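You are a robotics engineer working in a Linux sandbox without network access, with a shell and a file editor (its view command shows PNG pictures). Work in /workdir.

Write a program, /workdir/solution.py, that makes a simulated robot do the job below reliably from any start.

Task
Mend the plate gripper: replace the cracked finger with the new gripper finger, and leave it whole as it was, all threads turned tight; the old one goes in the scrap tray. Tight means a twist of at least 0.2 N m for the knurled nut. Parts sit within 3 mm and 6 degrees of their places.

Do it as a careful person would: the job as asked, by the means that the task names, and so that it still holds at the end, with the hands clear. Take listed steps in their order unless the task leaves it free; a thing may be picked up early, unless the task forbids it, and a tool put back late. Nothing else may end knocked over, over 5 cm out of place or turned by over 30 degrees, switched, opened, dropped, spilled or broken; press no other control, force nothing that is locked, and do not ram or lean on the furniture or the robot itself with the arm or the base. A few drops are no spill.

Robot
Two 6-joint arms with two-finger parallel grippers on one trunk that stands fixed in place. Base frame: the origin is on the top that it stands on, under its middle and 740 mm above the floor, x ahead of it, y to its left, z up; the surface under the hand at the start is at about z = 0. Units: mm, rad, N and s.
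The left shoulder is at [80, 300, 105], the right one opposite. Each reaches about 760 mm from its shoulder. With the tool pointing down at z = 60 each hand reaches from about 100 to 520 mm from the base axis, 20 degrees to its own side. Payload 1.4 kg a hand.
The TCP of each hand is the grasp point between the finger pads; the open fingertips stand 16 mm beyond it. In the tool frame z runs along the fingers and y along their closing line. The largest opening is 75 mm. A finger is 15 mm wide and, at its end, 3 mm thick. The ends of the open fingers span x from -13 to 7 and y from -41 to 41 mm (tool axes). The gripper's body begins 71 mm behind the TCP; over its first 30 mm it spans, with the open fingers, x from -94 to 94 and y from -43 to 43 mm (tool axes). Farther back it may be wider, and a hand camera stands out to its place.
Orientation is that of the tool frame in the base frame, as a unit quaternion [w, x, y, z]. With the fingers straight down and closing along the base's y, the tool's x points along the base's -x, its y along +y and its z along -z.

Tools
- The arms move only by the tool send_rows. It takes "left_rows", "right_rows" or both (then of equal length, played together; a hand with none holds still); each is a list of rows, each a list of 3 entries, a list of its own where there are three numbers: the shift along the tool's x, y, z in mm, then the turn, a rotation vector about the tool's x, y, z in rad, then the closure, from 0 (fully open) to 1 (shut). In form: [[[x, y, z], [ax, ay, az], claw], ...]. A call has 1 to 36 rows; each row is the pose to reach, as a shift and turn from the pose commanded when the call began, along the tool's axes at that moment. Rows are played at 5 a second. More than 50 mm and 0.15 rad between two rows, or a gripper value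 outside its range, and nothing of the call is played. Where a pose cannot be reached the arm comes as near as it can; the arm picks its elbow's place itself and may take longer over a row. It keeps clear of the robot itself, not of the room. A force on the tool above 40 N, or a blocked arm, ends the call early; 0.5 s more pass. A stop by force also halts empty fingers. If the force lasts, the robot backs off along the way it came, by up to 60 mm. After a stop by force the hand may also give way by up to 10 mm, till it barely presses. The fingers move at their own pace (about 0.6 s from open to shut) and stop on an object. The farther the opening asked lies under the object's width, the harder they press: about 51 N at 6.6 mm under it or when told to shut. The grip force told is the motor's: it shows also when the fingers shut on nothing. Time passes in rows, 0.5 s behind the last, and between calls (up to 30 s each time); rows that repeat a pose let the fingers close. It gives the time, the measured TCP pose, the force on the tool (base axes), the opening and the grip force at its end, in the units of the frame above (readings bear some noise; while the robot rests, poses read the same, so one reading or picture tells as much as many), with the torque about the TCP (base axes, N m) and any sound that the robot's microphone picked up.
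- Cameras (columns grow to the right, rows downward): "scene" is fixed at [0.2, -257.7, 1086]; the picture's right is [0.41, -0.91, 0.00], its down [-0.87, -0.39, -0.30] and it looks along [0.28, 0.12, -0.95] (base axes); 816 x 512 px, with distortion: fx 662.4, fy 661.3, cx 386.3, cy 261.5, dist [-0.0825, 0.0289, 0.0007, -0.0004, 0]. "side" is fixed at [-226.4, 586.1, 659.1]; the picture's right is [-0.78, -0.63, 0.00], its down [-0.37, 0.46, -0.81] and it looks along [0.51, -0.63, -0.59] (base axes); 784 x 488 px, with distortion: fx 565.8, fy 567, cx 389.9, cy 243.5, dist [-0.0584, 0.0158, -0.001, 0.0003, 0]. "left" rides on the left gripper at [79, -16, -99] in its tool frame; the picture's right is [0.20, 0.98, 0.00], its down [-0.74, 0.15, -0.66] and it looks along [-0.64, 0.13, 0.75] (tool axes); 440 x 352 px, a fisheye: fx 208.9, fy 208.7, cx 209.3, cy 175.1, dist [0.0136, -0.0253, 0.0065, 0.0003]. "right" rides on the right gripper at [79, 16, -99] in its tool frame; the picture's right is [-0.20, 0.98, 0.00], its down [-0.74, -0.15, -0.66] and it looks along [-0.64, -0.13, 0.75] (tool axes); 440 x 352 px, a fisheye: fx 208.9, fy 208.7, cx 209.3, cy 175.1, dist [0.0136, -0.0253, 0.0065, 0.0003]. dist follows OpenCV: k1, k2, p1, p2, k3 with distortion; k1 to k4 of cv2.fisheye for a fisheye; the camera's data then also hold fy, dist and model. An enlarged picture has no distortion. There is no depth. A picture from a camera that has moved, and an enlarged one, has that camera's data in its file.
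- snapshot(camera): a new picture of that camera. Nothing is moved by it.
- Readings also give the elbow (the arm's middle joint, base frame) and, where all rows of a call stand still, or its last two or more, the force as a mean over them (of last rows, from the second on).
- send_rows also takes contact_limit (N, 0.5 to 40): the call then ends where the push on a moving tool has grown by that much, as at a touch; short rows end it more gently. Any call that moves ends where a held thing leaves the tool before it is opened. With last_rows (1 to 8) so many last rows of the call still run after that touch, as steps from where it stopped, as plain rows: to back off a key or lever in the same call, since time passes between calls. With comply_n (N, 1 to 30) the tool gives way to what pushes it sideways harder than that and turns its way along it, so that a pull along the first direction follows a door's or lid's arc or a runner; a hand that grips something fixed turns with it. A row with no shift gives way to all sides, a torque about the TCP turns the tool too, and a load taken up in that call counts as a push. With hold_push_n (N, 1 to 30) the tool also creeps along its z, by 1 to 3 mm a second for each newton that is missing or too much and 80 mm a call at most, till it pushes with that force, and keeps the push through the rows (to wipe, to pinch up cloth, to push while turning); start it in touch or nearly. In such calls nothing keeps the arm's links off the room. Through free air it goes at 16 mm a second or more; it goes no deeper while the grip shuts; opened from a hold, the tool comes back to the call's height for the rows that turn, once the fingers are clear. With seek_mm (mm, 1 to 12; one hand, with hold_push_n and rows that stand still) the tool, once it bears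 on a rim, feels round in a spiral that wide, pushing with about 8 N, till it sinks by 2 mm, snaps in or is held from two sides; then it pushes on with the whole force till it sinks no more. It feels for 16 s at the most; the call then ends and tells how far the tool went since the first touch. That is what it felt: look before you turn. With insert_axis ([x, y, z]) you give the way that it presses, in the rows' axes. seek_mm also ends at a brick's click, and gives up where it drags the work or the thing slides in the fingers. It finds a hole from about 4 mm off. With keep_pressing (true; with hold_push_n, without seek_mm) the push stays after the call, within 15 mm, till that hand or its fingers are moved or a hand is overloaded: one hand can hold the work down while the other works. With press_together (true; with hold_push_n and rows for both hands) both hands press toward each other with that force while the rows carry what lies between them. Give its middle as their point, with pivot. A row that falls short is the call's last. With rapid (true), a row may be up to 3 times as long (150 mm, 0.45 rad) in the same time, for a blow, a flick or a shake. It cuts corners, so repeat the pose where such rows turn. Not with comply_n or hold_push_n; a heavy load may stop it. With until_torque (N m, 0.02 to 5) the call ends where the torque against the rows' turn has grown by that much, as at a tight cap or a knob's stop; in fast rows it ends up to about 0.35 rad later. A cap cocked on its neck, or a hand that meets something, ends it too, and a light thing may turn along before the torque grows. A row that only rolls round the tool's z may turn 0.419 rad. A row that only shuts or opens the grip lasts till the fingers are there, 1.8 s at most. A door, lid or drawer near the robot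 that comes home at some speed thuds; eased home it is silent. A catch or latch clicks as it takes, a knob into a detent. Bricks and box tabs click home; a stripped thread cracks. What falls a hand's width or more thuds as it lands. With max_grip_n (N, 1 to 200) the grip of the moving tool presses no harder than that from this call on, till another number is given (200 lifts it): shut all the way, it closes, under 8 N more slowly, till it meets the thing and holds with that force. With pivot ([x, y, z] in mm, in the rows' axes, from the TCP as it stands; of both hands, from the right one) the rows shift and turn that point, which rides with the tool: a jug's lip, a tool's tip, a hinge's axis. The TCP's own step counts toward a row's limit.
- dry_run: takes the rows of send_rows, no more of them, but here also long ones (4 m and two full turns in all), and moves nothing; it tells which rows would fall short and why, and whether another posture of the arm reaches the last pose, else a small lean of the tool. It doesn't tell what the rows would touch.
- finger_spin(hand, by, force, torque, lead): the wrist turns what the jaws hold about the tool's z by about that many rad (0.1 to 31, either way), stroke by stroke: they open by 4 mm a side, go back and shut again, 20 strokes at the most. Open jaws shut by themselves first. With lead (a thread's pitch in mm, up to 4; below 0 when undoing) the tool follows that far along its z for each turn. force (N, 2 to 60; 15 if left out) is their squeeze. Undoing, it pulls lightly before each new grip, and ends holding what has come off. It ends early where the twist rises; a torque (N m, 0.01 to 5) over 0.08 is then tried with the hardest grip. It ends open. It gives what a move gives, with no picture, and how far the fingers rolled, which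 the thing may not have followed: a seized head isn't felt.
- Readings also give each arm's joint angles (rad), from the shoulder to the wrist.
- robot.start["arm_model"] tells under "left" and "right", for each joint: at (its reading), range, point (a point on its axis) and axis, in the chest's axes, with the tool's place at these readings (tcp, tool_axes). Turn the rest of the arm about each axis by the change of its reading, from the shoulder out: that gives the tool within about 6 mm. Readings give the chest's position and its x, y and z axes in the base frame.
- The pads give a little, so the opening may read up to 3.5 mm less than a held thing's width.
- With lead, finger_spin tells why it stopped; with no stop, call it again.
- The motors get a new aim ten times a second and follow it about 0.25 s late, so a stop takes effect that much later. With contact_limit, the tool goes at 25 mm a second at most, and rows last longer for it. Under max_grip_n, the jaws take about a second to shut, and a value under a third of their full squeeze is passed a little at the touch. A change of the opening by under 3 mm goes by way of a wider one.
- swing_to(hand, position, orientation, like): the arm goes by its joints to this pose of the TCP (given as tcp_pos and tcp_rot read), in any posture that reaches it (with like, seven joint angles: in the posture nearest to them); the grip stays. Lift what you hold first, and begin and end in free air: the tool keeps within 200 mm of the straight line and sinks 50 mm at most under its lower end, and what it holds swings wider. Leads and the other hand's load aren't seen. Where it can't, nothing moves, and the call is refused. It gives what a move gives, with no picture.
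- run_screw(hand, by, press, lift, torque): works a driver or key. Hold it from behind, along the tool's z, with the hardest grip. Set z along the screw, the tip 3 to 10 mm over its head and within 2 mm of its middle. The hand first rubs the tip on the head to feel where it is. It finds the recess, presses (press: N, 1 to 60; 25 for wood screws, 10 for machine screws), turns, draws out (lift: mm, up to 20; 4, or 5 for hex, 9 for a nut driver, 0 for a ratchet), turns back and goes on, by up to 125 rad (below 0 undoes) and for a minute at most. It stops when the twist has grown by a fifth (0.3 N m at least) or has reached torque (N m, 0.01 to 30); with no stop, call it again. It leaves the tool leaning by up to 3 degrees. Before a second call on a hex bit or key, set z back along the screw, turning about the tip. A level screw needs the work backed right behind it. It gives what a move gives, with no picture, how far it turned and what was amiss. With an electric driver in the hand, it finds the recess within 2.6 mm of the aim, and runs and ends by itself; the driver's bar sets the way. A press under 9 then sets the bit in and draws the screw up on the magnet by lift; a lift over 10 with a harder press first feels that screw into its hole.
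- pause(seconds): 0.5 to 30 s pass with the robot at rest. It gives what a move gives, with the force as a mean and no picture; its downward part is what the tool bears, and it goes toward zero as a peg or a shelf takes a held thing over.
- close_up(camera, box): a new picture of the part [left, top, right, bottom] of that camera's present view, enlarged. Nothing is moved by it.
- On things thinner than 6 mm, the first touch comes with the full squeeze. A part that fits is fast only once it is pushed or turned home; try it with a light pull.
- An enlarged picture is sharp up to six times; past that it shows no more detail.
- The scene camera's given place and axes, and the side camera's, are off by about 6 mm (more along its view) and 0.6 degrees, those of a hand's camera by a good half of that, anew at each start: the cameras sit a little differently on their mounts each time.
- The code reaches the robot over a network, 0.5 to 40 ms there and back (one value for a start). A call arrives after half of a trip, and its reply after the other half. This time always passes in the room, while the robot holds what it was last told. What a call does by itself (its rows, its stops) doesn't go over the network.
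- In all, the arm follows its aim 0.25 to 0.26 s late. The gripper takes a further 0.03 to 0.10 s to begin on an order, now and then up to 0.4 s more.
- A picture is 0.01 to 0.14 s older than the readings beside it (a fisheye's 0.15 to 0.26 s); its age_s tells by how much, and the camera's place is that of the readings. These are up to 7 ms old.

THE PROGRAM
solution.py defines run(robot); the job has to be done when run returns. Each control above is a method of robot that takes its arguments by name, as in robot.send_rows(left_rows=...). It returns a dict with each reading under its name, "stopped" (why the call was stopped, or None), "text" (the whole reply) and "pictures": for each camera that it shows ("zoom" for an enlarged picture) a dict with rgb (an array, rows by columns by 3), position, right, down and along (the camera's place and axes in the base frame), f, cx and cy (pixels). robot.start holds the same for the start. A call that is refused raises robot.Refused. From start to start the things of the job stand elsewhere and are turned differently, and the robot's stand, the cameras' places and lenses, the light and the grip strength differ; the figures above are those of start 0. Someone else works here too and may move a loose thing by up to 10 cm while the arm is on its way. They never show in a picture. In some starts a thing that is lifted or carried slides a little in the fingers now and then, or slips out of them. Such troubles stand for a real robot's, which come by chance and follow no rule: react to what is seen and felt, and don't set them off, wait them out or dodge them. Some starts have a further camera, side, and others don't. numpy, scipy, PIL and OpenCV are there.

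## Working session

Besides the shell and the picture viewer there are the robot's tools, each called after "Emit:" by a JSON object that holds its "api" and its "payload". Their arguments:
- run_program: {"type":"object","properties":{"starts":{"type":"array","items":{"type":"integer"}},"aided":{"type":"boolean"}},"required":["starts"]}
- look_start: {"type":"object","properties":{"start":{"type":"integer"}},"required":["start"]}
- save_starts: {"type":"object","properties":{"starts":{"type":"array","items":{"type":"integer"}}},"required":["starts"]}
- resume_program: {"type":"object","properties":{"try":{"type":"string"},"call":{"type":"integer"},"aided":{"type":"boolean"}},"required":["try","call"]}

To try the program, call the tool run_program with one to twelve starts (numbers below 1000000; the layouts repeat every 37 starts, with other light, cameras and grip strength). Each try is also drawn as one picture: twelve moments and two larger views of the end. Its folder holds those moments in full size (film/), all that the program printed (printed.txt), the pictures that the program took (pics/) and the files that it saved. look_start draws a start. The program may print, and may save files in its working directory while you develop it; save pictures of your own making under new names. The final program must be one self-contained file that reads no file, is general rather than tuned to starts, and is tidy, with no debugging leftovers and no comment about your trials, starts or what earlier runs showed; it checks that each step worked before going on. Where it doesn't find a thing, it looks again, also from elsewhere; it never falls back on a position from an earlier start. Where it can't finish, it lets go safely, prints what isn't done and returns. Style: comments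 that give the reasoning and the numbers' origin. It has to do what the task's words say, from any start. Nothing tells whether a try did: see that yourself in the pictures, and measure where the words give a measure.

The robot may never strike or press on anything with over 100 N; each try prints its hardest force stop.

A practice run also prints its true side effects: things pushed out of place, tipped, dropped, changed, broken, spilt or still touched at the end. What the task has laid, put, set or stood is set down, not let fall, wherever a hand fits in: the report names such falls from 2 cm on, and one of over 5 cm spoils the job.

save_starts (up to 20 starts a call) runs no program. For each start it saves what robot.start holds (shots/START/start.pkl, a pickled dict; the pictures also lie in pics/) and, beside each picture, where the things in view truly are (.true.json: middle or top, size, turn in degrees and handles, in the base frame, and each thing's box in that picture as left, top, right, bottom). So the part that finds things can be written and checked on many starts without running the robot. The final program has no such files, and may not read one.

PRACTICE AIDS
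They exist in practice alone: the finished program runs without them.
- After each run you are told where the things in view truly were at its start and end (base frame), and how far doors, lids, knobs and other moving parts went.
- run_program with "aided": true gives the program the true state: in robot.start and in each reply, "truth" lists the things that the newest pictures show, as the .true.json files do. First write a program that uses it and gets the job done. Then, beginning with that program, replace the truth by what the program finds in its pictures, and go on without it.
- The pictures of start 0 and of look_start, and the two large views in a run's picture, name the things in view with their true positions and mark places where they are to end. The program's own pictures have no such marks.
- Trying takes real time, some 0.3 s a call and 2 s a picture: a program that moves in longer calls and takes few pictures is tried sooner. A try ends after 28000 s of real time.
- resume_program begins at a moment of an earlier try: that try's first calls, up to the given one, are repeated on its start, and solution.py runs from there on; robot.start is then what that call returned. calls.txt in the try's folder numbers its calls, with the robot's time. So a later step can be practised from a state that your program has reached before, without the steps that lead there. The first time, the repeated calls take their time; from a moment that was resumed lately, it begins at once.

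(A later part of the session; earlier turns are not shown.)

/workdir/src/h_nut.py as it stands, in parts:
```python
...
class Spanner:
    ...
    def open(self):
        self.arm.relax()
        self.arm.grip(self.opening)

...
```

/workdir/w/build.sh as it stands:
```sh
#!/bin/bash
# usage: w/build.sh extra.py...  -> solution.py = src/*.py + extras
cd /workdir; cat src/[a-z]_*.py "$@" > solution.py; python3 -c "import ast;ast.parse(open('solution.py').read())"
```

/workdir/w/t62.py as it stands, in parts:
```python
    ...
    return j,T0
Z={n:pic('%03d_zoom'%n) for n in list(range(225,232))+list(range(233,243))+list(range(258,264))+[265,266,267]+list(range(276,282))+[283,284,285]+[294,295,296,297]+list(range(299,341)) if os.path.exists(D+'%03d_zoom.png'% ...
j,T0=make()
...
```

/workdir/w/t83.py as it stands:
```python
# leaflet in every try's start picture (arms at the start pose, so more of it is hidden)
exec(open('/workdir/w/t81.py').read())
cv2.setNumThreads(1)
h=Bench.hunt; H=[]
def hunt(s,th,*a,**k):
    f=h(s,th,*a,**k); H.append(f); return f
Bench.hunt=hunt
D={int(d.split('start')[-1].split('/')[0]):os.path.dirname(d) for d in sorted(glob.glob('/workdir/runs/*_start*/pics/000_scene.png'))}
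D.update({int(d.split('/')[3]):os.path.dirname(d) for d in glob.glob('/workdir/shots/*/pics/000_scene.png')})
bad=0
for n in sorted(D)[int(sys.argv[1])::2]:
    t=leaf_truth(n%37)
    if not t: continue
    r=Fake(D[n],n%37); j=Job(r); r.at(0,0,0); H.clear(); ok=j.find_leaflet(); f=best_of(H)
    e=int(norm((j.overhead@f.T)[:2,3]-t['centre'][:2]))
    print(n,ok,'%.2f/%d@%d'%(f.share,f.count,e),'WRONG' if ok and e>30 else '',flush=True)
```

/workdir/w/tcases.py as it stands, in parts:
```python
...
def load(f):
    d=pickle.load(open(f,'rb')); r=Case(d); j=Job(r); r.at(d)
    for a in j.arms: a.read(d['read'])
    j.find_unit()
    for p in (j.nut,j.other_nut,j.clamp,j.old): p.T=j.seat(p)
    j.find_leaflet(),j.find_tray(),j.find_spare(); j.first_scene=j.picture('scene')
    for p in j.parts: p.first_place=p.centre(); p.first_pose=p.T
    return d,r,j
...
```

```bash
cd /workdir; for s in 1109 1120; do f=runs/064_start$s/trace.txt; grep -n "widest\|!!" $f | tr '\n' ';'; echo; sed -n '/> do_up_nut/,/> check_other/p' $f | grep -v fit | tail -14; sed -n '/> check_other_nut/,/> review/p' $f | grep -v "fit"; done; for f in runs/05[1-5]*/trace.txt runs/04[5-7]*/trace.txt; do echo -n "$(basename $(dirname $f)): "; sed -n '/> check_other_nut/,/> review/p' $f | grep "swing to\|tighten" | awk '{if($1=="swing")printf "%s/%s ",$5,$11; else printf "=%s ",$4}'; echo; done 2>/dev/null | grep "=" | tail -30
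```

```text
39:  widest_stroke right: [-1.1  2.8];40:  widest_stroke left: [-0.7  0.7];99:!! Lost ['new finger'] in pick grasp t 334.1;120:!! Lost [] in pick reach_for t 361.7;134:!! Lost ['new finger'] in shift shift t 386.0;156:!! Lost [] in pick reach_for t 415.3;231:  widest_stroke right: [-1.1  2.8];232:  widest_stroke left: [-0.2  0.7];279:  widest_stroke left: [-1.5  0.8];280:  widest_stroke right: [-0.8  3. ];
    swing to 1.25: yaw 1.28 h 0.7 dz -0.3 M -0.08 w 25.9
    swing to 0.63: yaw 0.65 h 0.6 dz 0.5 M -0.07 w 25.7
    swing to -0.01: yaw 0.01 h 0.5 dz -0.2 M -0.07 w 25.7
    swing to -0.65: yaw -0.63 h 0.4 dz -0.3 M -0.10 w 25.7
    swing to -1.10: yaw -1.07 h 0.3 dz 0.0 M -0.16 w 25.7
  tighten 0.38 inf: 0.08 h0.2
    swing to 2.56: yaw 2.58 h 0.2 dz -0.0 M -0.20 w 25.8
    swing to 2.06: yaw 2.11 h 0.2 dz 0.1 M -0.48 w 25.8
    swing to 1.98: yaw 2.03 h 0.1 dz -0.2 M -0.57 w 25.8
  tighten 0.38 inf: 0.45 h0.1
    swing to 2.56: yaw 2.60 h 0.1 dz -0.2 M -0.60 w 25.9
  tighten 0.38 inf: 0.55 h0.1
  seated knurled nut: (np.True_, array([ 0.04, -0.02,  0.05,  0.  ,  0.01,  0.  ]), ([218.0, -108.0, 65.0], 59.0, 0))
> check_other_nut  t=790.6
> check_other_nut  t=790.6
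  widest_stroke left: [-1.5  0.8]
  widest_stroke right: [-0.8  3. ]
    swing to 2.78: yaw 2.80 h 0.0 dz -0.1 M -0.21 w 25.1
    swing to 2.46: yaw 2.50 h 0.0 dz -0.1 M -0.37 w 25.1
  tighten 0.35 0.40: 0.33 h0.0
> review  t=810.8
15:  widest_stroke right: [-1.3  2.6];16:  widest_stroke left: [0 0];140:  widest_stroke right: [-1.3  2.6];141:  widest_stroke left: [0 0];188:  widest_stroke left: [-1.5  1.1];189:  widest_stroke right: [-1.1  2.8];
    swing to 0.45: yaw 0.46 h 0.6 dz 0.0 M -0.14 w 25.1
    swing to -0.12: yaw -0.10 h 0.5 dz -0.5 M -0.15 w 25.1
    swing to -0.67: yaw -0.64 h 0.4 dz -0.2 M -0.09 w 25.1
    swing to -1.30: yaw -1.27 h 0.3 dz -0.3 M -0.17 w 25.1
    swing to -1.35: yaw -1.32 h 0.2 dz 0.0 M -0.14 w 25.1
  tighten 0.38 inf: 0.05 h0.2
    swing to 2.31: yaw 2.32 h 0.2 dz 0.1 M -0.17 w 25.4
    swing to 1.79: yaw 1.83 h 0.2 dz 0.2 M -0.40 w 25.4
    swing to 1.62: yaw 1.67 h 0.1 dz -0.1 M -0.55 w 25.4
  tighten 0.38 inf: 0.45 h0.1
    swing to 2.31: yaw 2.35 h 0.1 dz -0.2 M -0.61 w 25.7
  tighten 0.38 inf: 0.49 h0.1
  seated knurled nut: (np.True_, array([0.08, 0.05, 0.69, 0.01, 0.  , 0.  ]), ([318.0, -108.0, 65.0], 74.0, 0))
> check_other_nut  t=641.8
> check_other_nut  t=641.8
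  widest_stroke left: [-1.5  1.1]
  widest_stroke right: [-1.1  2.8]
    swing to 2.54: yaw 2.55 h 0.0 dz -0.1 M -0.26 w 25.9
    swing to 2.24: yaw 2.27 h 0.0 dz 0.3 M -0.38 w 25.9
    swing to 2.21: yaw 2.25 h 0.0 dz -0.2 M -0.40 w 25.9
  tighten 0.35 0.40: 0.34 h0.0
> review  t=664.3
054_start1024: 2.51/-0.25 2.21/-0.33 =0.22 
054_start1030: 1.09/-0.30 0.83/-0.47 =0.38 
054_start14: 2.54/-0.26 2.24/-0.38 2.24/-0.45 =0.37 
054_start2: =in 
054_start22: 2.66/-0.24 2.37/-0.36 =0.29 
054_start9: 2.55/-0.22 2.25/-0.40 =0.34 
055_start1024: =in 2.52/-0.22 2.22/-0.39 =in 2.54/-0.37 =0.32 
055_start1030: =in 1.05/-0.24 0.78/-0.40 =in 1.09/-0.41 =0.34 
055_start2: =in 1.01/-0.24 0.72/-0.38 =in 1.04/-0.45 =0.33 
055_start22: =in 2.67/-0.27 2.37/-0.42 =in 2.69/-0.43 =0.34 
055_start5: =in 0.92/-0.22 0.63/-0.38 =in 0.95/-0.43 =0.32 
055_start9: =in 2.55/-0.24 2.26/-0.37 =in 2.57/-0.44 =0.40 
```

```bash
cd /workdir && sed -n 90,175p runs/064_start1109/trace.txt | cut -c1-170; w/build.sh; awk 'length>120{print FNR": "length}' solution.py; rm -rf w/src_bak12; cp -r src w/src_bak12; sed -i 's/H.clear(); ok=j.find_leaflet(); f=best_of/j.find_unit(); H.clear(); ok=j.find_leaflet(); f=best_of/; s/print(n,ok,/print(n,ok,"" if j.unit.T is not None else "nounit",/' w/t83.py
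```

```text
> lay left cracked finger  t=301.7
   fit064 [165] measure cracked finger 0.84/163 d [-0.   0.5  0.5] [0.5 0.1 0.4]
   fit065 [171] measure cracked finger 0.66/188 d [-4.1 -0.9 -0.1] [-0.3  0.7  0.3]
   fit066 [171] measure cracked finger 0.69/221 d [-4.1 -0.9 -0.1] [-0.7  0.9  0.4]
> put_on new finger t=311.7
  plan new finger  0.00: ('right', 'final', array([ 209., -105.,   37.]), 1, 'grip', array([-57.5,  -2. ,   8.4,  -0. ,  -2.9,  -0. ]))
> pick right new finger  t=311.7
   fit067 [177] locate  0.69/535 d [-1.3 -1.5 -1.2] [0.3 0.4 0.2]
   fit068 [177] measure new finger 0.80/194 d [1.4 0.  0.4] [ 0.4 -0.7  0.6]
!! Lost ['new finger'] in pick grasp t 334.1
> review  t=334.1
   fit069 [188] confirm leaflet 0.91/83 d [ 0.1  0.1 -2. ] [-0.8  0.8  0. ]
   fit070 [189] confirm scrap tray 0.78/295 d [2.5 7.8 3.4] [ 1.6 -0.1 -0.1]
   fit071 [190] confirm spares rest 0.94/85 d [ 0.1  0.  -0.1] [ 0.2 -0.2  0. ]
   fit072 [191] confirm knurled nut 0.63/49 d [-9.6 -5.3  0.4] [0.  0.1 0.2]
   fit073 [192] confirm clamp 1.00/143 d [ 5.5 -7.   0.5] [-0.2 -0.  -0.1]
   fit074 [193] confirm cracked finger 0.97/246 d [-1.1  1.3 -0.7] [-0.7  0.   0.1]
   fit075 [195] <genexpr>  0.95/144 d [0. 0. 0.] [0. 0. 0.]
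   fit076 [195] <genexpr>  0.27/53 d [0. 0. 0.] [0. 0. 0.]
   fit077 [195] <genexpr>  0.30/63 d [0. 0. 0.] [0. 0. 0.]
   fit078 [195] <genexpr>  0.34/55 d [0. 0. 0.] [0. 0. 0.]
   fit079 [196] confirm new finger 0.80/239 d [0. 0. 0.] [0. 0. 0.]
   fit080 [197] confirm new finger 0.83/171 d [0. 0. 0.] [0. 0. 0.]
  find_part new finger : (True, (array([ 216., -230.,   26.]), array([14., -2., -0.])), ([223.0, -234.0, 23.0], -91.0, 0))
> put_on new finger t=340.5
  plan new finger  0.00: ('right', 'final', array([ 209., -105.,   37.]), 1, 'grip', array([-70. ,  -1.3,   8.3,  -0. ,  -2.9,   0.3]))
> pick right new finger  t=340.5
   fit081 [202] locate  0.69/636 d [ 0.1 -0.  -0.2] [0.3 0.1 0.2]
   fit082 [202] measure new finger 0.53/162 d [-3.2 -0.3 -0.1] [-0.9  0.8 -0.2]
   fit083 [202] measure new finger 0.82/200 d [ 0.2 -3.7 -4.4] [-11.5   0.8   0.1]
!! Lost [] in pick reach_for t 361.7
> review  t=361.7
   fit084 [205] confirm leaflet 0.93/85 d [ 0.1 -0.6 -1.5] [-0.1 -0.1 -0. ]
   fit085 [206] confirm scrap tray 0.78/293 d [-0.1  0.6  1.2] [ 0.2  0.1 -0. ]
   fit086 [207] confirm spares rest 0.94/85 d [-0.   0.  -0.1] [ 0.1 -0.1  0. ]
   fit087 [208] confirm knurled nut 0.62/48 d [ 0. -0. -0.] [ 0.  -0.  -0.1]
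   fit088 [209] confirm clamp 1.00/143 d [-0.  -0.1  0.4] [-0.1  0.  -0. ]
   fit089 [210] confirm cracked finger 0.95/243 d [-0.  -1.7  4.5] [-1.3 -0.6 -0.2]
   fit090 [211] confirm new finger 0.96/145 d [-1.1 -0.3 -1. ] [-1.7  0.9 -0.6]
> put_on new finger t=368.7
> shift new finger t=368.7
   fit091 [216] locate  0.71/541 d [2.3 1.4 0. ] [ 0.2 -0.5  0. ]
   fit092 [216] measure new finger 0.80/176 d [ 1.6 -0.2  0.3] [ 0.1 -0.6  0.6]
   fit093 [216] measure new finger 0.82/183 d [ 1.5 -0.1  0.5] [ 0.6 -1.2  0.6]
!! Lost ['new finger'] in shift shift t 386.0
> review  t=386.0
   fit094 [225] confirm leaflet 0.93/85 d [ 0.1 -0.3 -1.2] [-0.1 -0.2 -0. ]
   fit095 [226] confirm scrap tray 0.79/299 d [-0.1  0.3  0.7] [ 0.1  0.2 -0.1]
   fit096 [227] confirm spares rest 0.71/34 d [ 0.  -0.1  0. ] [-0.3  0.1  0. ]
   fit097 [229] <genexpr>  0.77/36 d [0. 0. 0.] [0. 0. 0.]
   fit098 [230] confirm knurled nut 0.62/48 d [-0.  0.  0.] [-0.   0.  -0.1]
   fit099 [231] confirm clamp 1.00/143 d [-0.  -0.1  0.4] [-0.1  0.  -0. ]
   fit100 [232] confirm cracked finger 0.96/247 d [ 0.  -0.3  0.9] [-0.1 -0.2 -0.1]
   fit101 [234] <genexpr>  0.81/192 d [0. 0. 0.] [0. 0. 0.]
   fit102 [234] <genexpr>  0.37/65 d [0. 0. 0.] [0. 0. 0.]
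   fit103 [234] <genexpr>  0.40/76 d [0. 0. 0.] [0. 0. 0.]
   fit104 [234] <genexpr>  0.60/122 d [0. 0. 0.] [0. 0. 0.]
   fit105 [235] confirm new finger 0.97/236 d [0. 0. 0.] [0. 0. 0.]
   fit106 [236] confirm new finger 0.97/236 d [0. 0. 0.] [0. 0. 0.]
  find_part new finger : (True, (array([ 214., -255.,   26.]), array([-23.,  -1.,  -1.])), ([221.0, -256.0, 23.0], -92.0, 0))
> put_on new finger t=393.2
  plan new finger  0.00: ('right', 'final', array([ 209., -105.,   37.]), 1, 'grip', array([-88. ,  -1.5,  16.2,  -0. ,  -2.9,  -0. ]))
> pick right new finger  t=393.2
   fit107 [241] locate  0.76/314 d [-1.9 -3.4 -0.5] [-0.8  0.   0.4]
   fit108 [241] measure new finger 0.43/79 d [-4.4  4.3  1.8] [ 0.  -0.3  1.2]
   fit109 [241] measure new finger 0.81/272 d [-0.5  5.5 -4.2] [24.7  2.4 -0. ]
!! Lost [] in pick reach_for t 415.3
> review  t=415.3
   fit110 [244] confirm leaflet 0.96/87 d [ 0.  -0.3 -0.9] [-0.1 -0.1 -0. ]
   fit111 [245] confirm scrap tray 0.81/306 d [-0.2  0.2  0.4] [ 0.1  0.3 -0.1]
   fit112 [246] confirm spares rest 0.83/38 d [-0.  -0.1  0. ] [-0.3  0.1  0. ]
   fit113 [248] <genexpr>  0.87/41 d [0. 0. 0.] [0. 0. 0.]
   fit114 [249] confirm knurled nut 0.62/48 d [-0. -0. -0.] [-0.   0.  -0.2]
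   fit115 [250] confirm clamp 1.00/143 d [-0.  -0.1  0.4] [-0.  0.  0.]
   fit116 [251] confirm cracked finger 0.96/246 d [ 0.1 -0.2  0.7] [ 0.  -0.3 -0.1]
   fit117 [252] confirm new finger 0.83/208 d [-0.5  0.5 -1.5] [ 0.8 -0.1  0.3]
> put_on new finger t=422.2
  plan new finger  0.00: ('right', 'final', array([ 209., -105.,   37.]), 1, 'grip', array([-10. ,   0. ,  16.2,   0. ,   3.1,   0. ]))
> pick right new finger  t=422.2
   fit118 [257] locate  0.77/355 d [3.4 2.8 1.6] [ 0.9 -0.1 -0. ]
   fit119 [257] measure new finger 0.91/152 d [1.3 0.2 0.2] [ 0.1 -0.3  0.2]
   fit120 [268] locate  0.68/282 d [ 0.3 -0.2  0.3] [ 0.6  0.2 -0.4]
   fit121 [268] measure new finger 0.86/165 d [ 0.  -0.3  0.8] [ 0.3 -0.8  1. ]
> insert right new finger  t=443.4
   fit122 [272] locate  0.82/710 d [-2.5  1.9 -0.3] [-0.   0.3  0.4]
   fit123 [272] measure new finger 0.93/155 d [-0.3  0.   0.3] [-0.6  0.3 -0.1]
```

```bash
cd /workdir && python3 - <<'E'
import pickle,numpy as np
L=pickle.load(open('runs/064_start1109/log.pkl','rb'))
for i in list(range(174,187))+list(range(257,266)):
    r=L[i][2]
    if 'right_tcp_pos' in r: print(i,L[i][0],r['right_tcp_pos'],r['right_gripper_width'],r['right_contact_force'],r.get('stopped'),r['text'][-90:].replace('\n',' ') if 'reach' in r['text'] else '')
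import cv2
cv2.imwrite('/tmp/m.png',np.hstack([cv2.resize(list(L[i][2]['pictures'].values())[0]['rgb'][...,::-1],(560,448)) for i in (176,177,202)]))
E
```

```text
174 send_rows [229.3, -228.8, 51.8] 36.5 [0.2, -1.6, 2.1] None 
175 pause [229.3, -228.7, 51.7] 36.5 [0.6, -1.2, 2.8] None 
178 send_rows [229.8, -231.8, 44.9] 36.5 [4.7, 2.5, 1.3] None 
179 send_rows [222.8, -231.1, 23.0] 36.5 [0.5, -0.6, 2.5] None 
180 send_rows [226.5, -231.6, 23.8] 36.5 [0.0, 0.8, -3.3] None 
181 send_rows [224.8, -231.0, 21.9] 36.5 [-0.1, -1.7, 2.2] None 
182 send_rows [223.5, -231.5, 22.6] 36.5 [5.8, 1.6, 0.3] None 
183 send_rows [226.2, -231.2, 23.0] 36.5 [-1.7, -2.3, -3.1] None 
184 send_rows [226.4, -231.4, 23.2] 22.1 [-1.5, 0.0, 0.5] None 
185 send_rows [226.6, -231.3, 23.2] 37.1 [-3.0, -0.3, -2.0] None 
186 send_rows [225.9, -231.5, 53.8] 37.1 [-0.2, 0.1, -3.3] None 
258 send_rows [273.1, -256.7, 56.8] 42.1 [-0.4, 0.2, 2.8] None 
259 send_rows [274.8, -255.8, 35.3] 42.1 [0.4, -2.1, 3.2] None 
260 send_rows [273.7, -256.3, 34.8] 42.1 [5.5, 0.0, 0.8] None 
261 send_rows [273.1, -255.6, 32.4] 42.1 [-1.6, -2.2, 0.4] None 
262 send_rows [272.5, -253.4, 33.4] 42.1 [0.4, -1.7, -3.1] None 
263 send_rows [273.0, -255.3, 33.0] 42.1 [2.6, 1.6, -0.1] None 
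264 send_rows [273.1, -254.0, 33.5] 23.4 [4.0, 1.5, 1.4] None 
265 send_rows [273.9, -254.2, 50.6] 23.4 [0.0, 1.8, -3.7] None 
```

View /tmp/m.png

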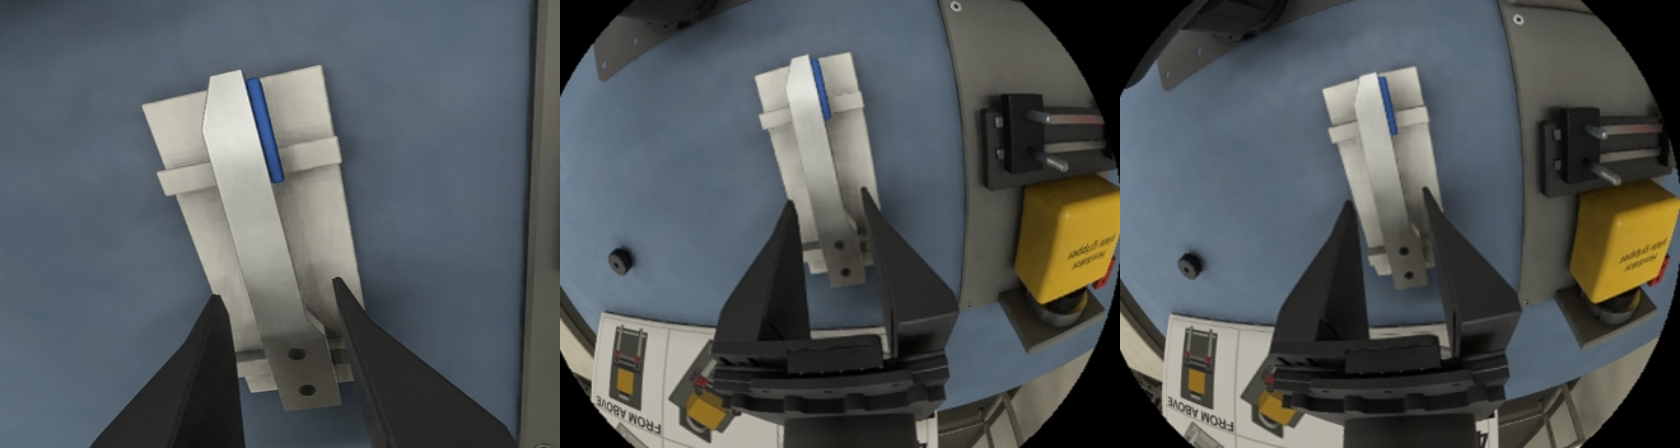

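Emit:
{"api": "run_program", "payload": {"starts": [1146,1157,1084,1086,1087,1088,1089,1090,1091,1092,1093,1094]}}

```text
start 1146: the program ran to its end; ended at 711 s after 443 calls; force stops 0; side effects: none; picture: runs/065_start1146/film.png
truly, at the start (base frame, mm): gripper finger middle [157.0, 8.0, 42.0], turned 90.0 degrees; finger clamp middle [207.0, 8.0, 52.0], turned -90.0 degrees; gripper finger middle [223.0, -233.0, 23.0], turned -90.0 degrees; finger clamp middle [207.0, -108.0, 52.0], turned -90.0 degrees; knurled nut middle [218.0, 8.0, 65.0], turned -90.0 degrees; knurled nut middle [218.0, -108.0, 65.0], turned -90.0 degrees; cracked finger middle [157.0, -108.0, 42.0], turned -90.0 degrees; scrap top [237.0, 180.0, 4.0], turned -73.0 degrees; spares rest middle [224.0, -233.0, 9.0], turned -90.0 degrees; leaflet middle [451.0, -390.0, 133.0], turned -96.0 degrees; scrap tray middle [237.0, 180.0, 15.0], turned -73.0 degrees
truly, at the end (base frame, mm): gripper finger middle [157.0, 8.0, 42.0], turned 90.0 degrees; finger clamp middle [207.0, 8.0, 52.0], turned -90.0 degrees; gripper finger middle [157.0, -108.0, 42.0], turned -90.0 degrees; finger clamp middle [207.0, -108.0, 52.0], turned -93.0 degrees; knurled nut middle [218.0, 8.0, 65.0], turned -114.0 degrees; knurled nut middle [218.0, -108.0, 65.0], turned 60.0 degrees; cracked finger middle [233.0, 186.0, 10.0], turned -72.0 degrees; scrap top [234.0, 187.0, 4.0], turned -73.0 degrees; spares rest middle [224.0, -233.0, 9.0], turned -90.0 degrees; scrap tray middle [234.0, 187.0, 15.0], turned -73.0 degrees; leaflet middle [451.0, -390.0, 133.0], turned -96.0 degrees
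The plate gripper is mended.

start 1157: the program ran to its end; ended at 731 s after 460 calls; force stops 0; side effects: none; picture: runs/065_start1157/film.png
truly, at the start (base frame, mm): gripper finger middle [257.0, 8.0, 42.0], turned 90.0 degrees; finger clamp middle [307.0, 8.0, 52.0], turned -90.0 degrees; gripper finger middle [221.0, -217.0, 23.0], turned -68.0 degrees; finger clamp middle [307.0, -108.0, 52.0], turned -90.0 degrees; knurled nut middle [318.0, 8.0, 65.0], turned -90.0 degrees; knurled nut middle [318.0, -108.0, 65.0], turned -90.0 degrees; cracked finger middle [257.0, -108.0, 42.0], turned -90.0 degrees; scrap top [272.0, 186.0, 4.0], turned -73.0 degrees; spares rest middle [222.0, -216.0, 9.0], turned -68.0 degrees; scrap tray middle [272.0, 186.0, 15.0], turned -73.0 degrees; leaflet middle [511.0, -404.0, 133.0], turned -79.0 degrees
truly, at the end (base frame, mm): gripper finger middle [257.0, 8.0, 42.0], turned 90.0 degrees; finger clamp middle [307.0, 8.0, 52.0], turned -90.0 degrees; gripper finger middle [257.0, -108.0, 42.0], turned -90.0 degrees; finger clamp middle [307.0, -108.0, 52.0], turned -90.0 degrees; knurled nut middle [318.0, 8.0, 65.0], turned -111.0 degrees; knurled nut middle [318.0, -108.0, 65.0], turned 64.0 degrees; cracked finger middle [267.0, 185.0, 10.0], turned -73.0 degrees; scrap top [274.0, 178.0, 4.0], turned -73.0 degrees; spares rest middle [222.0, -216.0, 9.0], turned -68.0 degrees; scrap tray middle [274.0, 178.0, 15.0], turned -73.0 degrees; leaflet middle [511.0, -404.0, 133.0], turned -79.0 degrees
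The plate gripper is mended.

start 1084: the program ran to its end; ended at 745 s after 485 calls; force stops 0; side effects: none; picture: runs/065_start1084/film.png
truly, at the start (base frame, mm): gripper finger middle [207.0, 108.0, 42.0], turned 90.0 degrees; finger clamp middle [257.0, 108.0, 52.0], turned -90.0 degrees; gripper finger middle [114.0, -94.0, 23.0], turned -94.0 degrees; finger clamp middle [257.0, -8.0, 52.0], turned -90.0 degrees; knurled nut middle [268.0, 108.0, 65.0], turned -90.0 degrees; knurled nut middle [268.0, -8.0, 65.0], turned -90.0 degrees; cracked finger middle [207.0, -8.0, 42.0], turned -90.0 degrees; scrap top [265.0, 225.0, 4.0], turned -92.0 degrees; leaflet middle [530.0, -110.0, 133.0], turned -103.0 degrees; scrap tray middle [265.0, 225.0, 15.0], turned -92.0 degrees; spares rest middle [116.0, -95.0, 9.0], turned -94.0 degrees
truly, at the end (base frame, mm): gripper finger middle [207.0, 108.0, 42.0], turned 90.0 degrees; finger clamp middle [257.0, 108.0, 52.0], turned -90.0 degrees; gripper finger middle [206.0, -9.0, 42.0], turned -89.0 degrees; finger clamp middle [257.0, -8.0, 52.0], turned -88.0 degrees; knurled nut middle [268.0, 108.0, 65.0], turned -111.0 degrees; knurled nut middle [268.0, -8.0, 65.0], turned -12.0 degrees; cracked finger middle [265.0, 225.0, 10.0], turned -91.0 degrees; scrap top [264.0, 218.0, 4.0], turned -92.0 degrees; scrap tray middle [264.0, 218.0, 15.0], turned -92.0 degrees; spares rest middle [116.0, -95.0, 9.0], turned -94.0 degrees
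The plate gripper is mended.

start 1086: the program ran to its end; ended at 707 s after 450 calls; force stops 0; side effects: none; picture: runs/065_start1086/film.png
truly, at the start (base frame, mm): gripper finger middle [257.0, 108.0, 42.0], turned 90.0 degrees; finger clamp middle [307.0, 108.0, 52.0], turned -90.0 degrees; gripper finger middle [194.0, -121.0, 23.0], turned -80.0 degrees; finger clamp middle [307.0, -8.0, 52.0], turned -90.0 degrees; knurled nut middle [318.0, 108.0, 65.0], turned -90.0 degrees; knurled nut middle [318.0, -8.0, 65.0], turned -90.0 degrees; cracked finger middle [257.0, -8.0, 42.0], turned -90.0 degrees; scrap top [262.0, 239.0, 4.0], turned -74.0 degrees; leaflet middle [512.0, -318.0, 133.0], turned -93.0 degrees; scrap tray middle [262.0, 239.0, 15.0], turned -74.0 degrees; spares rest middle [195.0, -121.0, 9.0], turned -80.0 degrees
truly, at the end (base frame, mm): gripper finger middle [257.0, 108.0, 42.0], turned 90.0 degrees; finger clamp middle [307.0, 108.0, 52.0], turned -90.0 degrees; gripper finger middle [256.0, -8.0, 42.0], turned -90.0 degrees; finger clamp middle [307.0, -8.0, 52.0], turned -88.0 degrees; knurled nut middle [318.0, 108.0, 65.0], turned -112.0 degrees; knurled nut middle [318.0, -8.0, 65.0], turned -128.0 degrees; cracked finger middle [258.0, 237.0, 10.0], turned -74.0 degrees; scrap top [262.0, 231.0, 4.0], turned -75.0 degrees; scrap tray middle [262.0, 231.0, 15.0], turned -75.0 degrees; spares rest middle [195.0, -121.0, 9.0], turned -80.0 degrees; leaflet middle [512.0, -318.0, 133.0], turned -93.0 degrees
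The plate gripper is mended.

start 1087: the program ran to its end; ended at 665 s after 430 calls; force stops 0; side effects: none; picture: runs/065_start1087/film.png
truly, at the start (base frame, mm): gripper finger middle [257.0, 8.0, 42.0], turned 90.0 degrees; finger clamp middle [307.0, 8.0, 52.0], turned -90.0 degrees; gripper finger middle [220.0, -202.0, 23.0], turned -71.0 degrees; finger clamp middle [307.0, -108.0, 52.0], turned -90.0 degrees; knurled nut middle [318.0, 8.0, 65.0], turned -90.0 degrees; knurled nut middle [318.0, -108.0, 65.0], turned -90.0 degrees; cracked finger middle [257.0, -108.0, 42.0], turned -90.0 degrees; scrap top [216.0, 136.0, 4.0], turned -84.0 degrees; leaflet middle [518.0, -355.0, 133.0], turned -88.0 degrees; spares rest middle [221.0, -202.0, 9.0], turned -71.0 degrees; scrap tray middle [216.0, 136.0, 15.0], turned -84.0 degrees
truly, at the end (base frame, mm): gripper finger middle [257.0, 8.0, 42.0], turned 90.0 degrees; finger clamp middle [307.0, 8.0, 52.0], turned -90.0 degrees; gripper finger middle [257.0, -108.0, 42.0], turned -90.0 degrees; finger clamp middle [307.0, -108.0, 52.0], turned -90.0 degrees; knurled nut middle [318.0, 8.0, 65.0], turned -111.0 degrees; knurled nut middle [318.0, -108.0, 65.0], turned 68.0 degrees; cracked finger middle [216.0, 136.0, 10.0], turned -84.0 degrees; scrap top [215.0, 144.0, 4.0], turned -84.0 degrees; spares rest middle [221.0, -202.0, 9.0], turned -71.0 degrees; scrap tray middle [215.0, 144.0, 15.0], turned -84.0 degrees
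The plate gripper is mended.

start 1088: the program ran to its end; ended at 713 s after 454 calls; force stops 0; side effects: none; picture: runs/065_start1088/film.png
truly, at the start (base frame, mm): gripper finger middle [257.0, 108.0, 42.0], turned 90.0 degrees; finger clamp middle [307.0, 108.0, 52.0], turned -90.0 degrees; gripper finger middle [237.0, -121.0, 23.0], turned -112.0 degrees; finger clamp middle [307.0, -8.0, 52.0], turned -90.0 degrees; knurled nut middle [318.0, 108.0, 65.0], turned -90.0 degrees; knurled nut middle [318.0, -8.0, 65.0], turned -90.0 degrees; cracked finger middle [257.0, -8.0, 42.0], turned -90.0 degrees; scrap top [370.0, 205.0, 4.0], turned -86.0 degrees; scrap tray middle [370.0, 205.0, 15.0], turned -86.0 degrees; leaflet middle [552.0, -282.0, 133.0], turned -80.0 degrees; spares rest middle [238.0, -121.0, 9.0], turned -112.0 degrees
truly, at the end (base frame, mm): gripper finger middle [257.0, 108.0, 42.0], turned 90.0 degrees; finger clamp middle [307.0, 108.0, 52.0], turned -90.0 degrees; gripper finger middle [256.0, -8.0, 42.0], turned -90.0 degrees; finger clamp middle [307.0, -8.0, 52.0], turned -91.0 degrees; knurled nut middle [318.0, 108.0, 65.0], turned -111.0 degrees; knurled nut middle [318.0, -8.0, 65.0], turned 80.0 degrees; cracked finger middle [371.0, 204.0, 10.0], turned -87.0 degrees; scrap top [370.0, 199.0, 4.0], turned -88.0 degrees; spares rest middle [238.0, -121.0, 9.0], turned -112.0 degrees; scrap tray middle [370.0, 199.0, 15.0], turned -88.0 degrees
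The plate gripper is mended.

start 1089: the program ran to its end; ended at 809 s after 487 calls; force stops 0; side effects: none; picture: runs/065_start1089/film.png
truly, at the start (base frame, mm): gripper finger middle [207.0, 58.0, 42.0], turned 90.0 degrees; finger clamp middle [257.0, 58.0, 52.0], turned -90.0 degrees; gripper finger middle [270.0, -160.0, 23.0], turned -65.0 degrees; finger clamp middle [257.0, -58.0, 52.0], turned -90.0 degrees; knurled nut middle [268.0, 58.0, 65.0], turned -90.0 degrees; knurled nut middle [268.0, -58.0, 65.0], turned -90.0 degrees; cracked finger middle [207.0, -58.0, 42.0], turned -90.0 degrees; scrap top [260.0, 194.0, 4.0], turned -89.0 degrees; leaflet middle [515.0, -337.0, 133.0], turned -98.0 degrees; scrap tray middle [260.0, 194.0, 15.0], turned -89.0 degrees; spares rest middle [271.0, -160.0, 9.0], turned -65.0 degrees
truly, at the end (base frame, mm): gripper finger middle [207.0, 58.0, 42.0], turned 90.0 degrees; finger clamp middle [257.0, 58.0, 52.0], turned -90.0 degrees; gripper finger middle [206.0, -58.0, 42.0], turned -89.0 degrees; finger clamp middle [257.0, -58.0, 52.0], turned -91.0 degrees; knurled nut middle [268.0, 58.0, 65.0], turned -111.0 degrees; knurled nut middle [268.0, -58.0, 65.0], turned -140.0 degrees; cracked finger middle [246.0, 195.0, 16.0], turned -179.0 degrees; scrap top [260.0, 194.0, 4.0], turned -90.0 degrees; scrap tray middle [260.0, 194.0, 15.0], turned -90.0 degrees; spares rest middle [271.0, -160.0, 9.0], turned -65.0 degrees; leaflet middle [515.0, -337.0, 133.0], turned -98.0 degrees
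The plate gripper is mended.

start 1090: the program ran to its end; ended at 709 s after 455 calls; force stops 0; side effects: none; picture: runs/065_start1090/film.png
truly, at the start (base frame, mm): gripper finger middle [257.0, 8.0, 42.0], turned 90.0 degrees; finger clamp middle [307.0, 8.0, 52.0], turned -90.0 degrees; gripper finger middle [244.0, -233.0, 23.0], turned -71.0 degrees; finger clamp middle [307.0, -108.0, 52.0], turned -90.0 degrees; knurled nut middle [318.0, 8.0, 65.0], turned -90.0 degrees; knurled nut middle [318.0, -108.0, 65.0], turned -90.0 degrees; cracked finger middle [257.0, -108.0, 42.0], turned -90.0 degrees; scrap top [230.0, 171.0, 4.0], turned -125.0 degrees; leaflet middle [581.0, -366.0, 133.0], turned -86.0 degrees; spares rest middle [245.0, -232.0, 9.0], turned -71.0 degrees; scrap tray middle [230.0, 171.0, 15.0], turned -125.0 degrees
truly, at the end (base frame, mm): gripper finger middle [257.0, 8.0, 42.0], turned 90.0 degrees; finger clamp middle [307.0, 8.0, 52.0], turned -90.0 degrees; gripper finger middle [256.0, -109.0, 42.0], turned -89.0 degrees; finger clamp middle [307.0, -108.0, 52.0], turned -90.0 degrees; knurled nut middle [318.0, 8.0, 65.0], turned -112.0 degrees; knurled nut middle [318.0, -108.0, 65.0], turned 62.0 degrees; cracked finger middle [227.0, 169.0, 10.0], turned -111.0 degrees; scrap top [227.0, 163.0, 4.0], turned -125.0 degrees; spares rest middle [245.0, -232.0, 9.0], turned -71.0 degrees; scrap tray middle [227.0, 163.0, 15.0], turned -125.0 degrees
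The plate gripper is mended.

start 1091: the program ran to its end; ended at 685 s after 442 calls; force stops 0; side effects: none; picture: runs/065_start1091/film.png
truly, at the start (base frame, mm): gripper finger middle [257.0, 8.0, 42.0], turned 90.0 degrees; finger clamp middle [307.0, 8.0, 52.0], turned -90.0 degrees; gripper finger middle [165.0, -178.0, 23.0], turned -112.0 degrees; finger clamp middle [307.0, -108.0, 52.0], turned -90.0 degrees; knurled nut middle [318.0, 8.0, 65.0], turned -90.0 degrees; knurled nut middle [318.0, -108.0, 65.0], turned -90.0 degrees; cracked finger middle [257.0, -108.0, 42.0], turned -90.0 degrees; scrap top [217.0, 164.0, 4.0], turned -115.0 degrees; leaflet middle [586.0, -241.0, 133.0], turned -98.0 degrees; scrap tray middle [217.0, 164.0, 15.0], turned -115.0 degrees; spares rest middle [166.0, -179.0, 9.0], turned -112.0 degrees
truly, at the end (base frame, mm): gripper finger middle [257.0, 8.0, 42.0], turned 90.0 degrees; finger clamp middle [307.0, 8.0, 52.0], turned -90.0 degrees; gripper finger middle [256.0, -108.0, 42.0], turned -90.0 degrees; finger clamp middle [307.0, -108.0, 52.0], turned -89.0 degrees; knurled nut middle [318.0, 8.0, 65.0], turned -111.0 degrees; knurled nut middle [318.0, -108.0, 65.0], turned 77.0 degrees; cracked finger middle [214.0, 164.0, 10.0], turned -100.0 degrees; scrap top [216.0, 156.0, 4.0], turned -115.0 degrees; spares rest middle [166.0, -179.0, 9.0], turned -112.0 degrees; scrap tray middle [216.0, 156.0, 15.0], turned -115.0 degrees
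The plate gripper is mended.

start 1092: the program ran to its end; ended at 686 s after 433 calls; force stops 0; side effects: none; picture: runs/065_start1092/film.png
truly, at the start (base frame, mm): gripper finger middle [257.0, 58.0, 42.0], turned 90.0 degrees; finger clamp middle [307.0, 58.0, 52.0], turned -90.0 degrees; gripper finger middle [227.0, -132.0, 23.0], turned -88.0 degrees; finger clamp middle [307.0, -58.0, 52.0], turned -90.0 degrees; knurled nut middle [318.0, 58.0, 65.0], turned -90.0 degrees; knurled nut middle [318.0, -58.0, 65.0], turned -90.0 degrees; cracked finger middle [257.0, -58.0, 42.0], turned -90.0 degrees; scrap top [294.0, 228.0, 4.0], turned -100.0 degrees; scrap tray middle [294.0, 228.0, 15.0], turned -100.0 degrees; leaflet middle [569.0, -259.0, 133.0], turned -96.0 degrees; spares rest middle [228.0, -132.0, 9.0], turned -88.0 degrees
truly, at the end (base frame, mm): gripper finger middle [257.0, 58.0, 42.0], turned 90.0 degrees; finger clamp middle [307.0, 58.0, 52.0], turned -90.0 degrees; gripper finger middle [256.0, -58.0, 42.0], turned -90.0 degrees; finger clamp middle [307.0, -58.0, 52.0], turned -90.0 degrees; knurled nut middle [318.0, 58.0, 65.0], turned -111.0 degrees; knurled nut middle [318.0, -58.0, 65.0], turned 20.0 degrees; cracked finger middle [293.0, 226.0, 10.0], turned -99.0 degrees; scrap top [291.0, 220.0, 4.0], turned -100.0 degrees; scrap tray middle [291.0, 220.0, 15.0], turned -100.0 degrees; spares rest middle [228.0, -132.0, 9.0], turned -88.0 degrees
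The plate gripper is mended.

start 1093: the program ran to its end; ended at 710 s after 456 calls; force stops 0; side effects: none; picture: runs/065_start1093/film.png
truly, at the start (base frame, mm): gripper finger middle [257.0, 8.0, 42.0], turned 90.0 degrees; finger clamp middle [307.0, 8.0, 52.0], turned -90.0 degrees; gripper finger middle [278.0, -190.0, 23.0], turned -76.0 degrees; finger clamp middle [307.0, -108.0, 52.0], turned -90.0 degrees; knurled nut middle [318.0, 8.0, 65.0], turned -90.0 degrees; knurled nut middle [318.0, -108.0, 65.0], turned -90.0 degrees; cracked finger middle [257.0, -108.0, 42.0], turned -90.0 degrees; scrap top [392.0, 179.0, 4.0], turned -92.0 degrees; scrap tray middle [392.0, 179.0, 15.0], turned -92.0 degrees; leaflet middle [560.0, -354.0, 133.0], turned -83.0 degrees; spares rest middle [279.0, -190.0, 9.0], turned -76.0 degrees
truly, at the end (base frame, mm): gripper finger middle [257.0, 8.0, 42.0], turned 90.0 degrees; finger clamp middle [307.0, 8.0, 52.0], turned -90.0 degrees; gripper finger middle [256.0, -108.0, 42.0], turned -90.0 degrees; finger clamp middle [307.0, -108.0, 52.0], turned -90.0 degrees; knurled nut middle [318.0, 8.0, 65.0], turned -111.0 degrees; knurled nut middle [318.0, -108.0, 65.0], turned 86.0 degrees; cracked finger middle [390.0, 177.0, 10.0], turned -91.0 degrees; scrap top [392.0, 171.0, 4.0], turned -92.0 degrees; spares rest middle [279.0, -190.0, 9.0], turned -76.0 degrees
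The plate gripper is mended.

start 1094: the program ran to its end; ended at 718 s after 463 calls; force stops 0; side effects: none; picture: runs/065_start1094/film.png
truly, at the start (base frame, mm): gripper finger middle [157.0, -42.0, 42.0], turned 90.0 degrees; finger clamp middle [207.0, -42.0, 52.0], turned -90.0 degrees; gripper finger middle [312.0, -261.0, 23.0], turned -103.0 degrees; finger clamp middle [207.0, -158.0, 52.0], turned -90.0 degrees; knurled nut middle [218.0, -42.0, 65.0], turned -90.0 degrees; knurled nut middle [218.0, -158.0, 65.0], turned -90.0 degrees; cracked finger middle [157.0, -158.0, 42.0], turned -90.0 degrees; scrap top [191.0, 141.0, 4.0], turned -60.0 degrees; leaflet middle [529.0, -362.0, 133.0], turned -92.0 degrees; spares rest middle [314.0, -261.0, 9.0], turned -103.0 degrees; scrap tray middle [191.0, 141.0, 15.0], turned -60.0 degrees
truly, at the end (base frame, mm): gripper finger middle [157.0, -42.0, 42.0], turned 90.0 degrees; finger clamp middle [207.0, -42.0, 52.0], turned -90.0 degrees; gripper finger middle [156.0, -156.0, 42.0], turned -92.0 degrees; finger clamp middle [207.0, -157.0, 52.0], turned -91.0 degrees; knurled nut middle [218.0, -42.0, 65.0], turned -111.0 degrees; knurled nut middle [218.0, -158.0, 65.0], turned 45.0 degrees; cracked finger middle [193.0, 135.0, 10.0], turned -60.0 degrees; scrap top [194.0, 134.0, 4.0], turned -60.0 degrees; spares rest middle [314.0, -261.0, 9.0], turned -103.0 degrees; scrap tray middle [194.0, 134.0, 15.0], turned -60.0 degrees; leaflet middle [529.0, -362.0, 133.0], turned -92.0 degrees
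The plate gripper is mended.
```

```bash
cd /workdir; for d in runs/065_*; do echo "$d: $(grep -n swing_to $d/calls.txt | awk -F: '$1>4{printf "%s ",$1}')"; done; P=runs/065_start1089/pics; sed -n '140,250p' runs/065_start1089/calls.txt | awk '{printf "%s:%s%s ",$1,($4=="send_rows"?"r":substr($4,1,2)),(NR%15==0?"("$2")":"")}'; echo; ls $P | grep zoom.png | tr '\n' ' ' | sed 's/_zoom.png//g'; grep -n -A14 "def tray_solids" src/c_models.py; grep -n -A16 "def finger_solids" src/c_models.py; sed -n 48,102p src/e_eyes.py
```

```text
runs/065_start1084: 
runs/065_start1086: 
runs/065_start1087: 
runs/065_start1088: 
runs/065_start1089: 157 
runs/065_start1090: 
runs/065_start1091: 
runs/065_start1092: 
runs/065_start1093: 
runs/065_start1094: 
runs/065_start1146: 
runs/065_start1157: 
140:cl 141:r 142:pa 143:sn 144:r 145:r 146:pa 147:cl 148:sn 149:r 150:r 151:r 152:r 153:pa 154:cl(278.2) 155:sn 156:r 157:sw 158:r 159:r 160:cl 161:cl 162:cl 163:cl 164:cl 165:sn 166:cl 167:cl 168:cl 169:cl(325.8) 170:cl 171:cl 172:r 173:r 174:r 175:pa 176:cl 177:sn 178:r 179:pa 180:cl 181:sn 182:r 183:pa 184:cl(344.5) 185:sn 186:r 187:r 188:r 189:r 190:r 191:r 192:r 193:r 194:r 195:pa 196:cl 197:sn 198:r 199:pa(364.8) 200:cl 201:sn 202:r 203:pa 204:cl 205:sn 206:r 207:r 208:r 209:r 210:pa 211:cl 212:sn 213:r 214:r(383.1) 215:r 216:pa 217:cl 218:sn 219:r 220:pa 221:cl 222:sn 223:r 224:r 225:r 226:r 227:r 228:r 229:r(401.5) 230:r 231:pa 232:cl 233:sn 234:r 235:pa 236:cl 237:sn 238:r 239:pa 240:cl 241:sn 242:r 243:r 244:pa(417.1) 245:cl 246:sn 247:r 248:r 249:r 250:pa 
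007 013 015 016 018 034 129 133 140 146 154 159 165 168 176 183 190 191 192 193 194 196 197 198 200 201 202 208 212 216 229 233 237 245 251 255 267 271 275 281 287 291 297 303 314 317 321 327 331 337 342 345 356 360 364 370 376 382 394 503 511 527 528 529 530 532 533 534 105:def tray_solids():
106-    """Its walls lean outward by 3 mm, and its corners are cut."""
107-    def ring(inset, z):
108-        corner = np.array([[95, 49], [89, 55]]) - inset * np.array([[1, 0.4], [0.4, 1]])
109-        return prism(np.vstack([corner, corner[::-1] * [-1, 1], -corner, corner[::-1] * [1, -1]]), z, z)[:8]
110-
111-    rings = np.array([ring(0, 30), ring(3, 30), ring(3, 0), ring(6, 0)])
112-    walls = [(rings[:, [k - 1, k]].reshape(-1, 3), RED) for k in range(8)]
113-    return [(prism(rings[3, :, :2], 0, TRAY_FLOOR), RED)] + walls
114-
115-
116-def leaflet_solids():
117-    """An A3 board that leans back on a stand; x points away from the reader."""
118-    board = [[x, y, z] for x, z in ((-94, 2), (-91, 0), (50, 267), (53, 265)) for y in (-210, 210)]
119-    stand = [[x, y, z] for x, z in ((-88, 0), (96, 0), (30, 215)) for y in (-150, 150)]
61:def finger_solids(body, pad):
62-    return [(prism([(11.4, -12.2), (11.4, 12.2), (-30, 12.2), (-40.2, 7.05), (-32.7, -11.95)], 0, FINGER_THICK), body),
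63-            (prism([(-32.7, -11.95), (-40.2, 7.05), (-135, 7.05), (-135, -1.95), (-120, -8.9)], 0, FINGER_THICK), body),
64-            (box(-132, -98.1, 7.05, 10.9, 1.8, 9.4), pad)] + [
65-        hole(x, 3.6, z, (45, 38, 34)) for x in (0, PIN) for z in (0, FINGER_THICK)]
66-
67-
68-def clamp_solids():
69-    holes = [hole(x, 3.5, CLAMP_THICK, (70, 18, 15)) for x in (0, PIN)]
70-    return [(box(-32.9, 10.9, -12.9, 12.9, 0, CLAMP_THICK), RED)] + holes
71-
72-
73-def nut_solids(colours=KNOB):
74-    holes = [hole(0, 3.2, z, (18, 17, 16)) for z in (0, NUT_HEIGHT)]
75-    return [(lathe(0, 0, (12.9, 4.3), (12.9, 16.6), (12.2, NUT_HEIGHT), sides=24), colours),
76-            (lathe(0, 0, (8, 0), (8, 4.3)), colours)] + holes
77-

class Thing:
    """A shape with its pose in the base frame, or in the tool's while a hand holds it.
    margin is the room to leave for what is not known of its place."""

    def __init__(self, name, solids, spacing, margin=0.0, glossy=False):
        self.name, self.solids, self.shape, self.margin = name, solids, Shape(solids, spacing, glossy), margin
        self.plain = self.shape  # what is fitted from afar, and where it has tipped over
        self.strayed = False     # whether it had to be searched for, and no hand's camera has seen it since
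        self.T, self.holder = None, None

    def where(self):
        return self.T if self.holder is None else self.holder.tool() @ self.T

    def centre(self):
        return apply(self.where(), self.shape.middle)


class Part(Thing):
    """A thing that belongs at pose seat on the plate gripper. It can lie on the table with any of the rolls
    about its x axis, the right way up first. It is held at one of the points holds, with the TCP at one of the
    heights above that, and with one of the yaws; the best of each come first."""

    def __init__(self, name, solids, colour, seat, rolls, holds, heights, yaws):
        super().__init__(name, solids, 2.0, glossy=True)
        self.colour, self.seat, self.holds, self.heights, self.yaws = colour, seat, holds, heights, yaws
        self.stances = [self.lying(roll) for roll in rolls]
        self.first_pose = None   # where it was in the first picture of the whole bench
        self.misses = 0          # how often in a row a hand has failed to pick it up

    def lying(self, roll):
        """Its pose with that roll, on the ground, about the origin."""
        rolled = apply(nudge([0, 0, 0, roll, 0, 0]), self.shape.corners)
        return nudge(np.r_[-(rolled.max(0) + rolled.min(0))[:2] / 2, -rolled[:, 2].min(), roll, 0, 0])

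    def stance(self):
        """The stance nearest to its present pose."""
        return max(self.stances, key=lambda stance: stance[2, :3] @ self.where()[2, :3])

    def grips(self):
        """The tool's poses on it, in groups that are equally good; after a miss another hold comes first.
        A leaning tool reaches farther out and nearer to the arm's base. A part that lies aslant may be
        taken upright all the same, and rolls straight in the jaws."""
        square, actual = roll_of(self.stance()), roll_of(self.where())
        aslant = abs(wrapped(actual - square))
        rolls = [square] if aslant < 0.1 else [actual] if aslant < 0.35 else [square, actual]
        return [[nudge([*hold, -roll, 0, 0]) @ downward((0, 0, height), yaw, lean) for yaw in yaws]
                for hold in np.roll(self.holds, -self.misses, 0) for yaws in self.yaws
                for lean in (0, 0.25, -0.25, 0.5, -0.5) for height in self.heights for roll in rolls]

    def width(self, grip):
        """What the jaws, which are 15 mm wide, hold at that grip."""
        points = apply(inv(grip), self.shape.points)
        return np.ptp(points[np.abs(points[:, 0]) < 7.5, 1])
```

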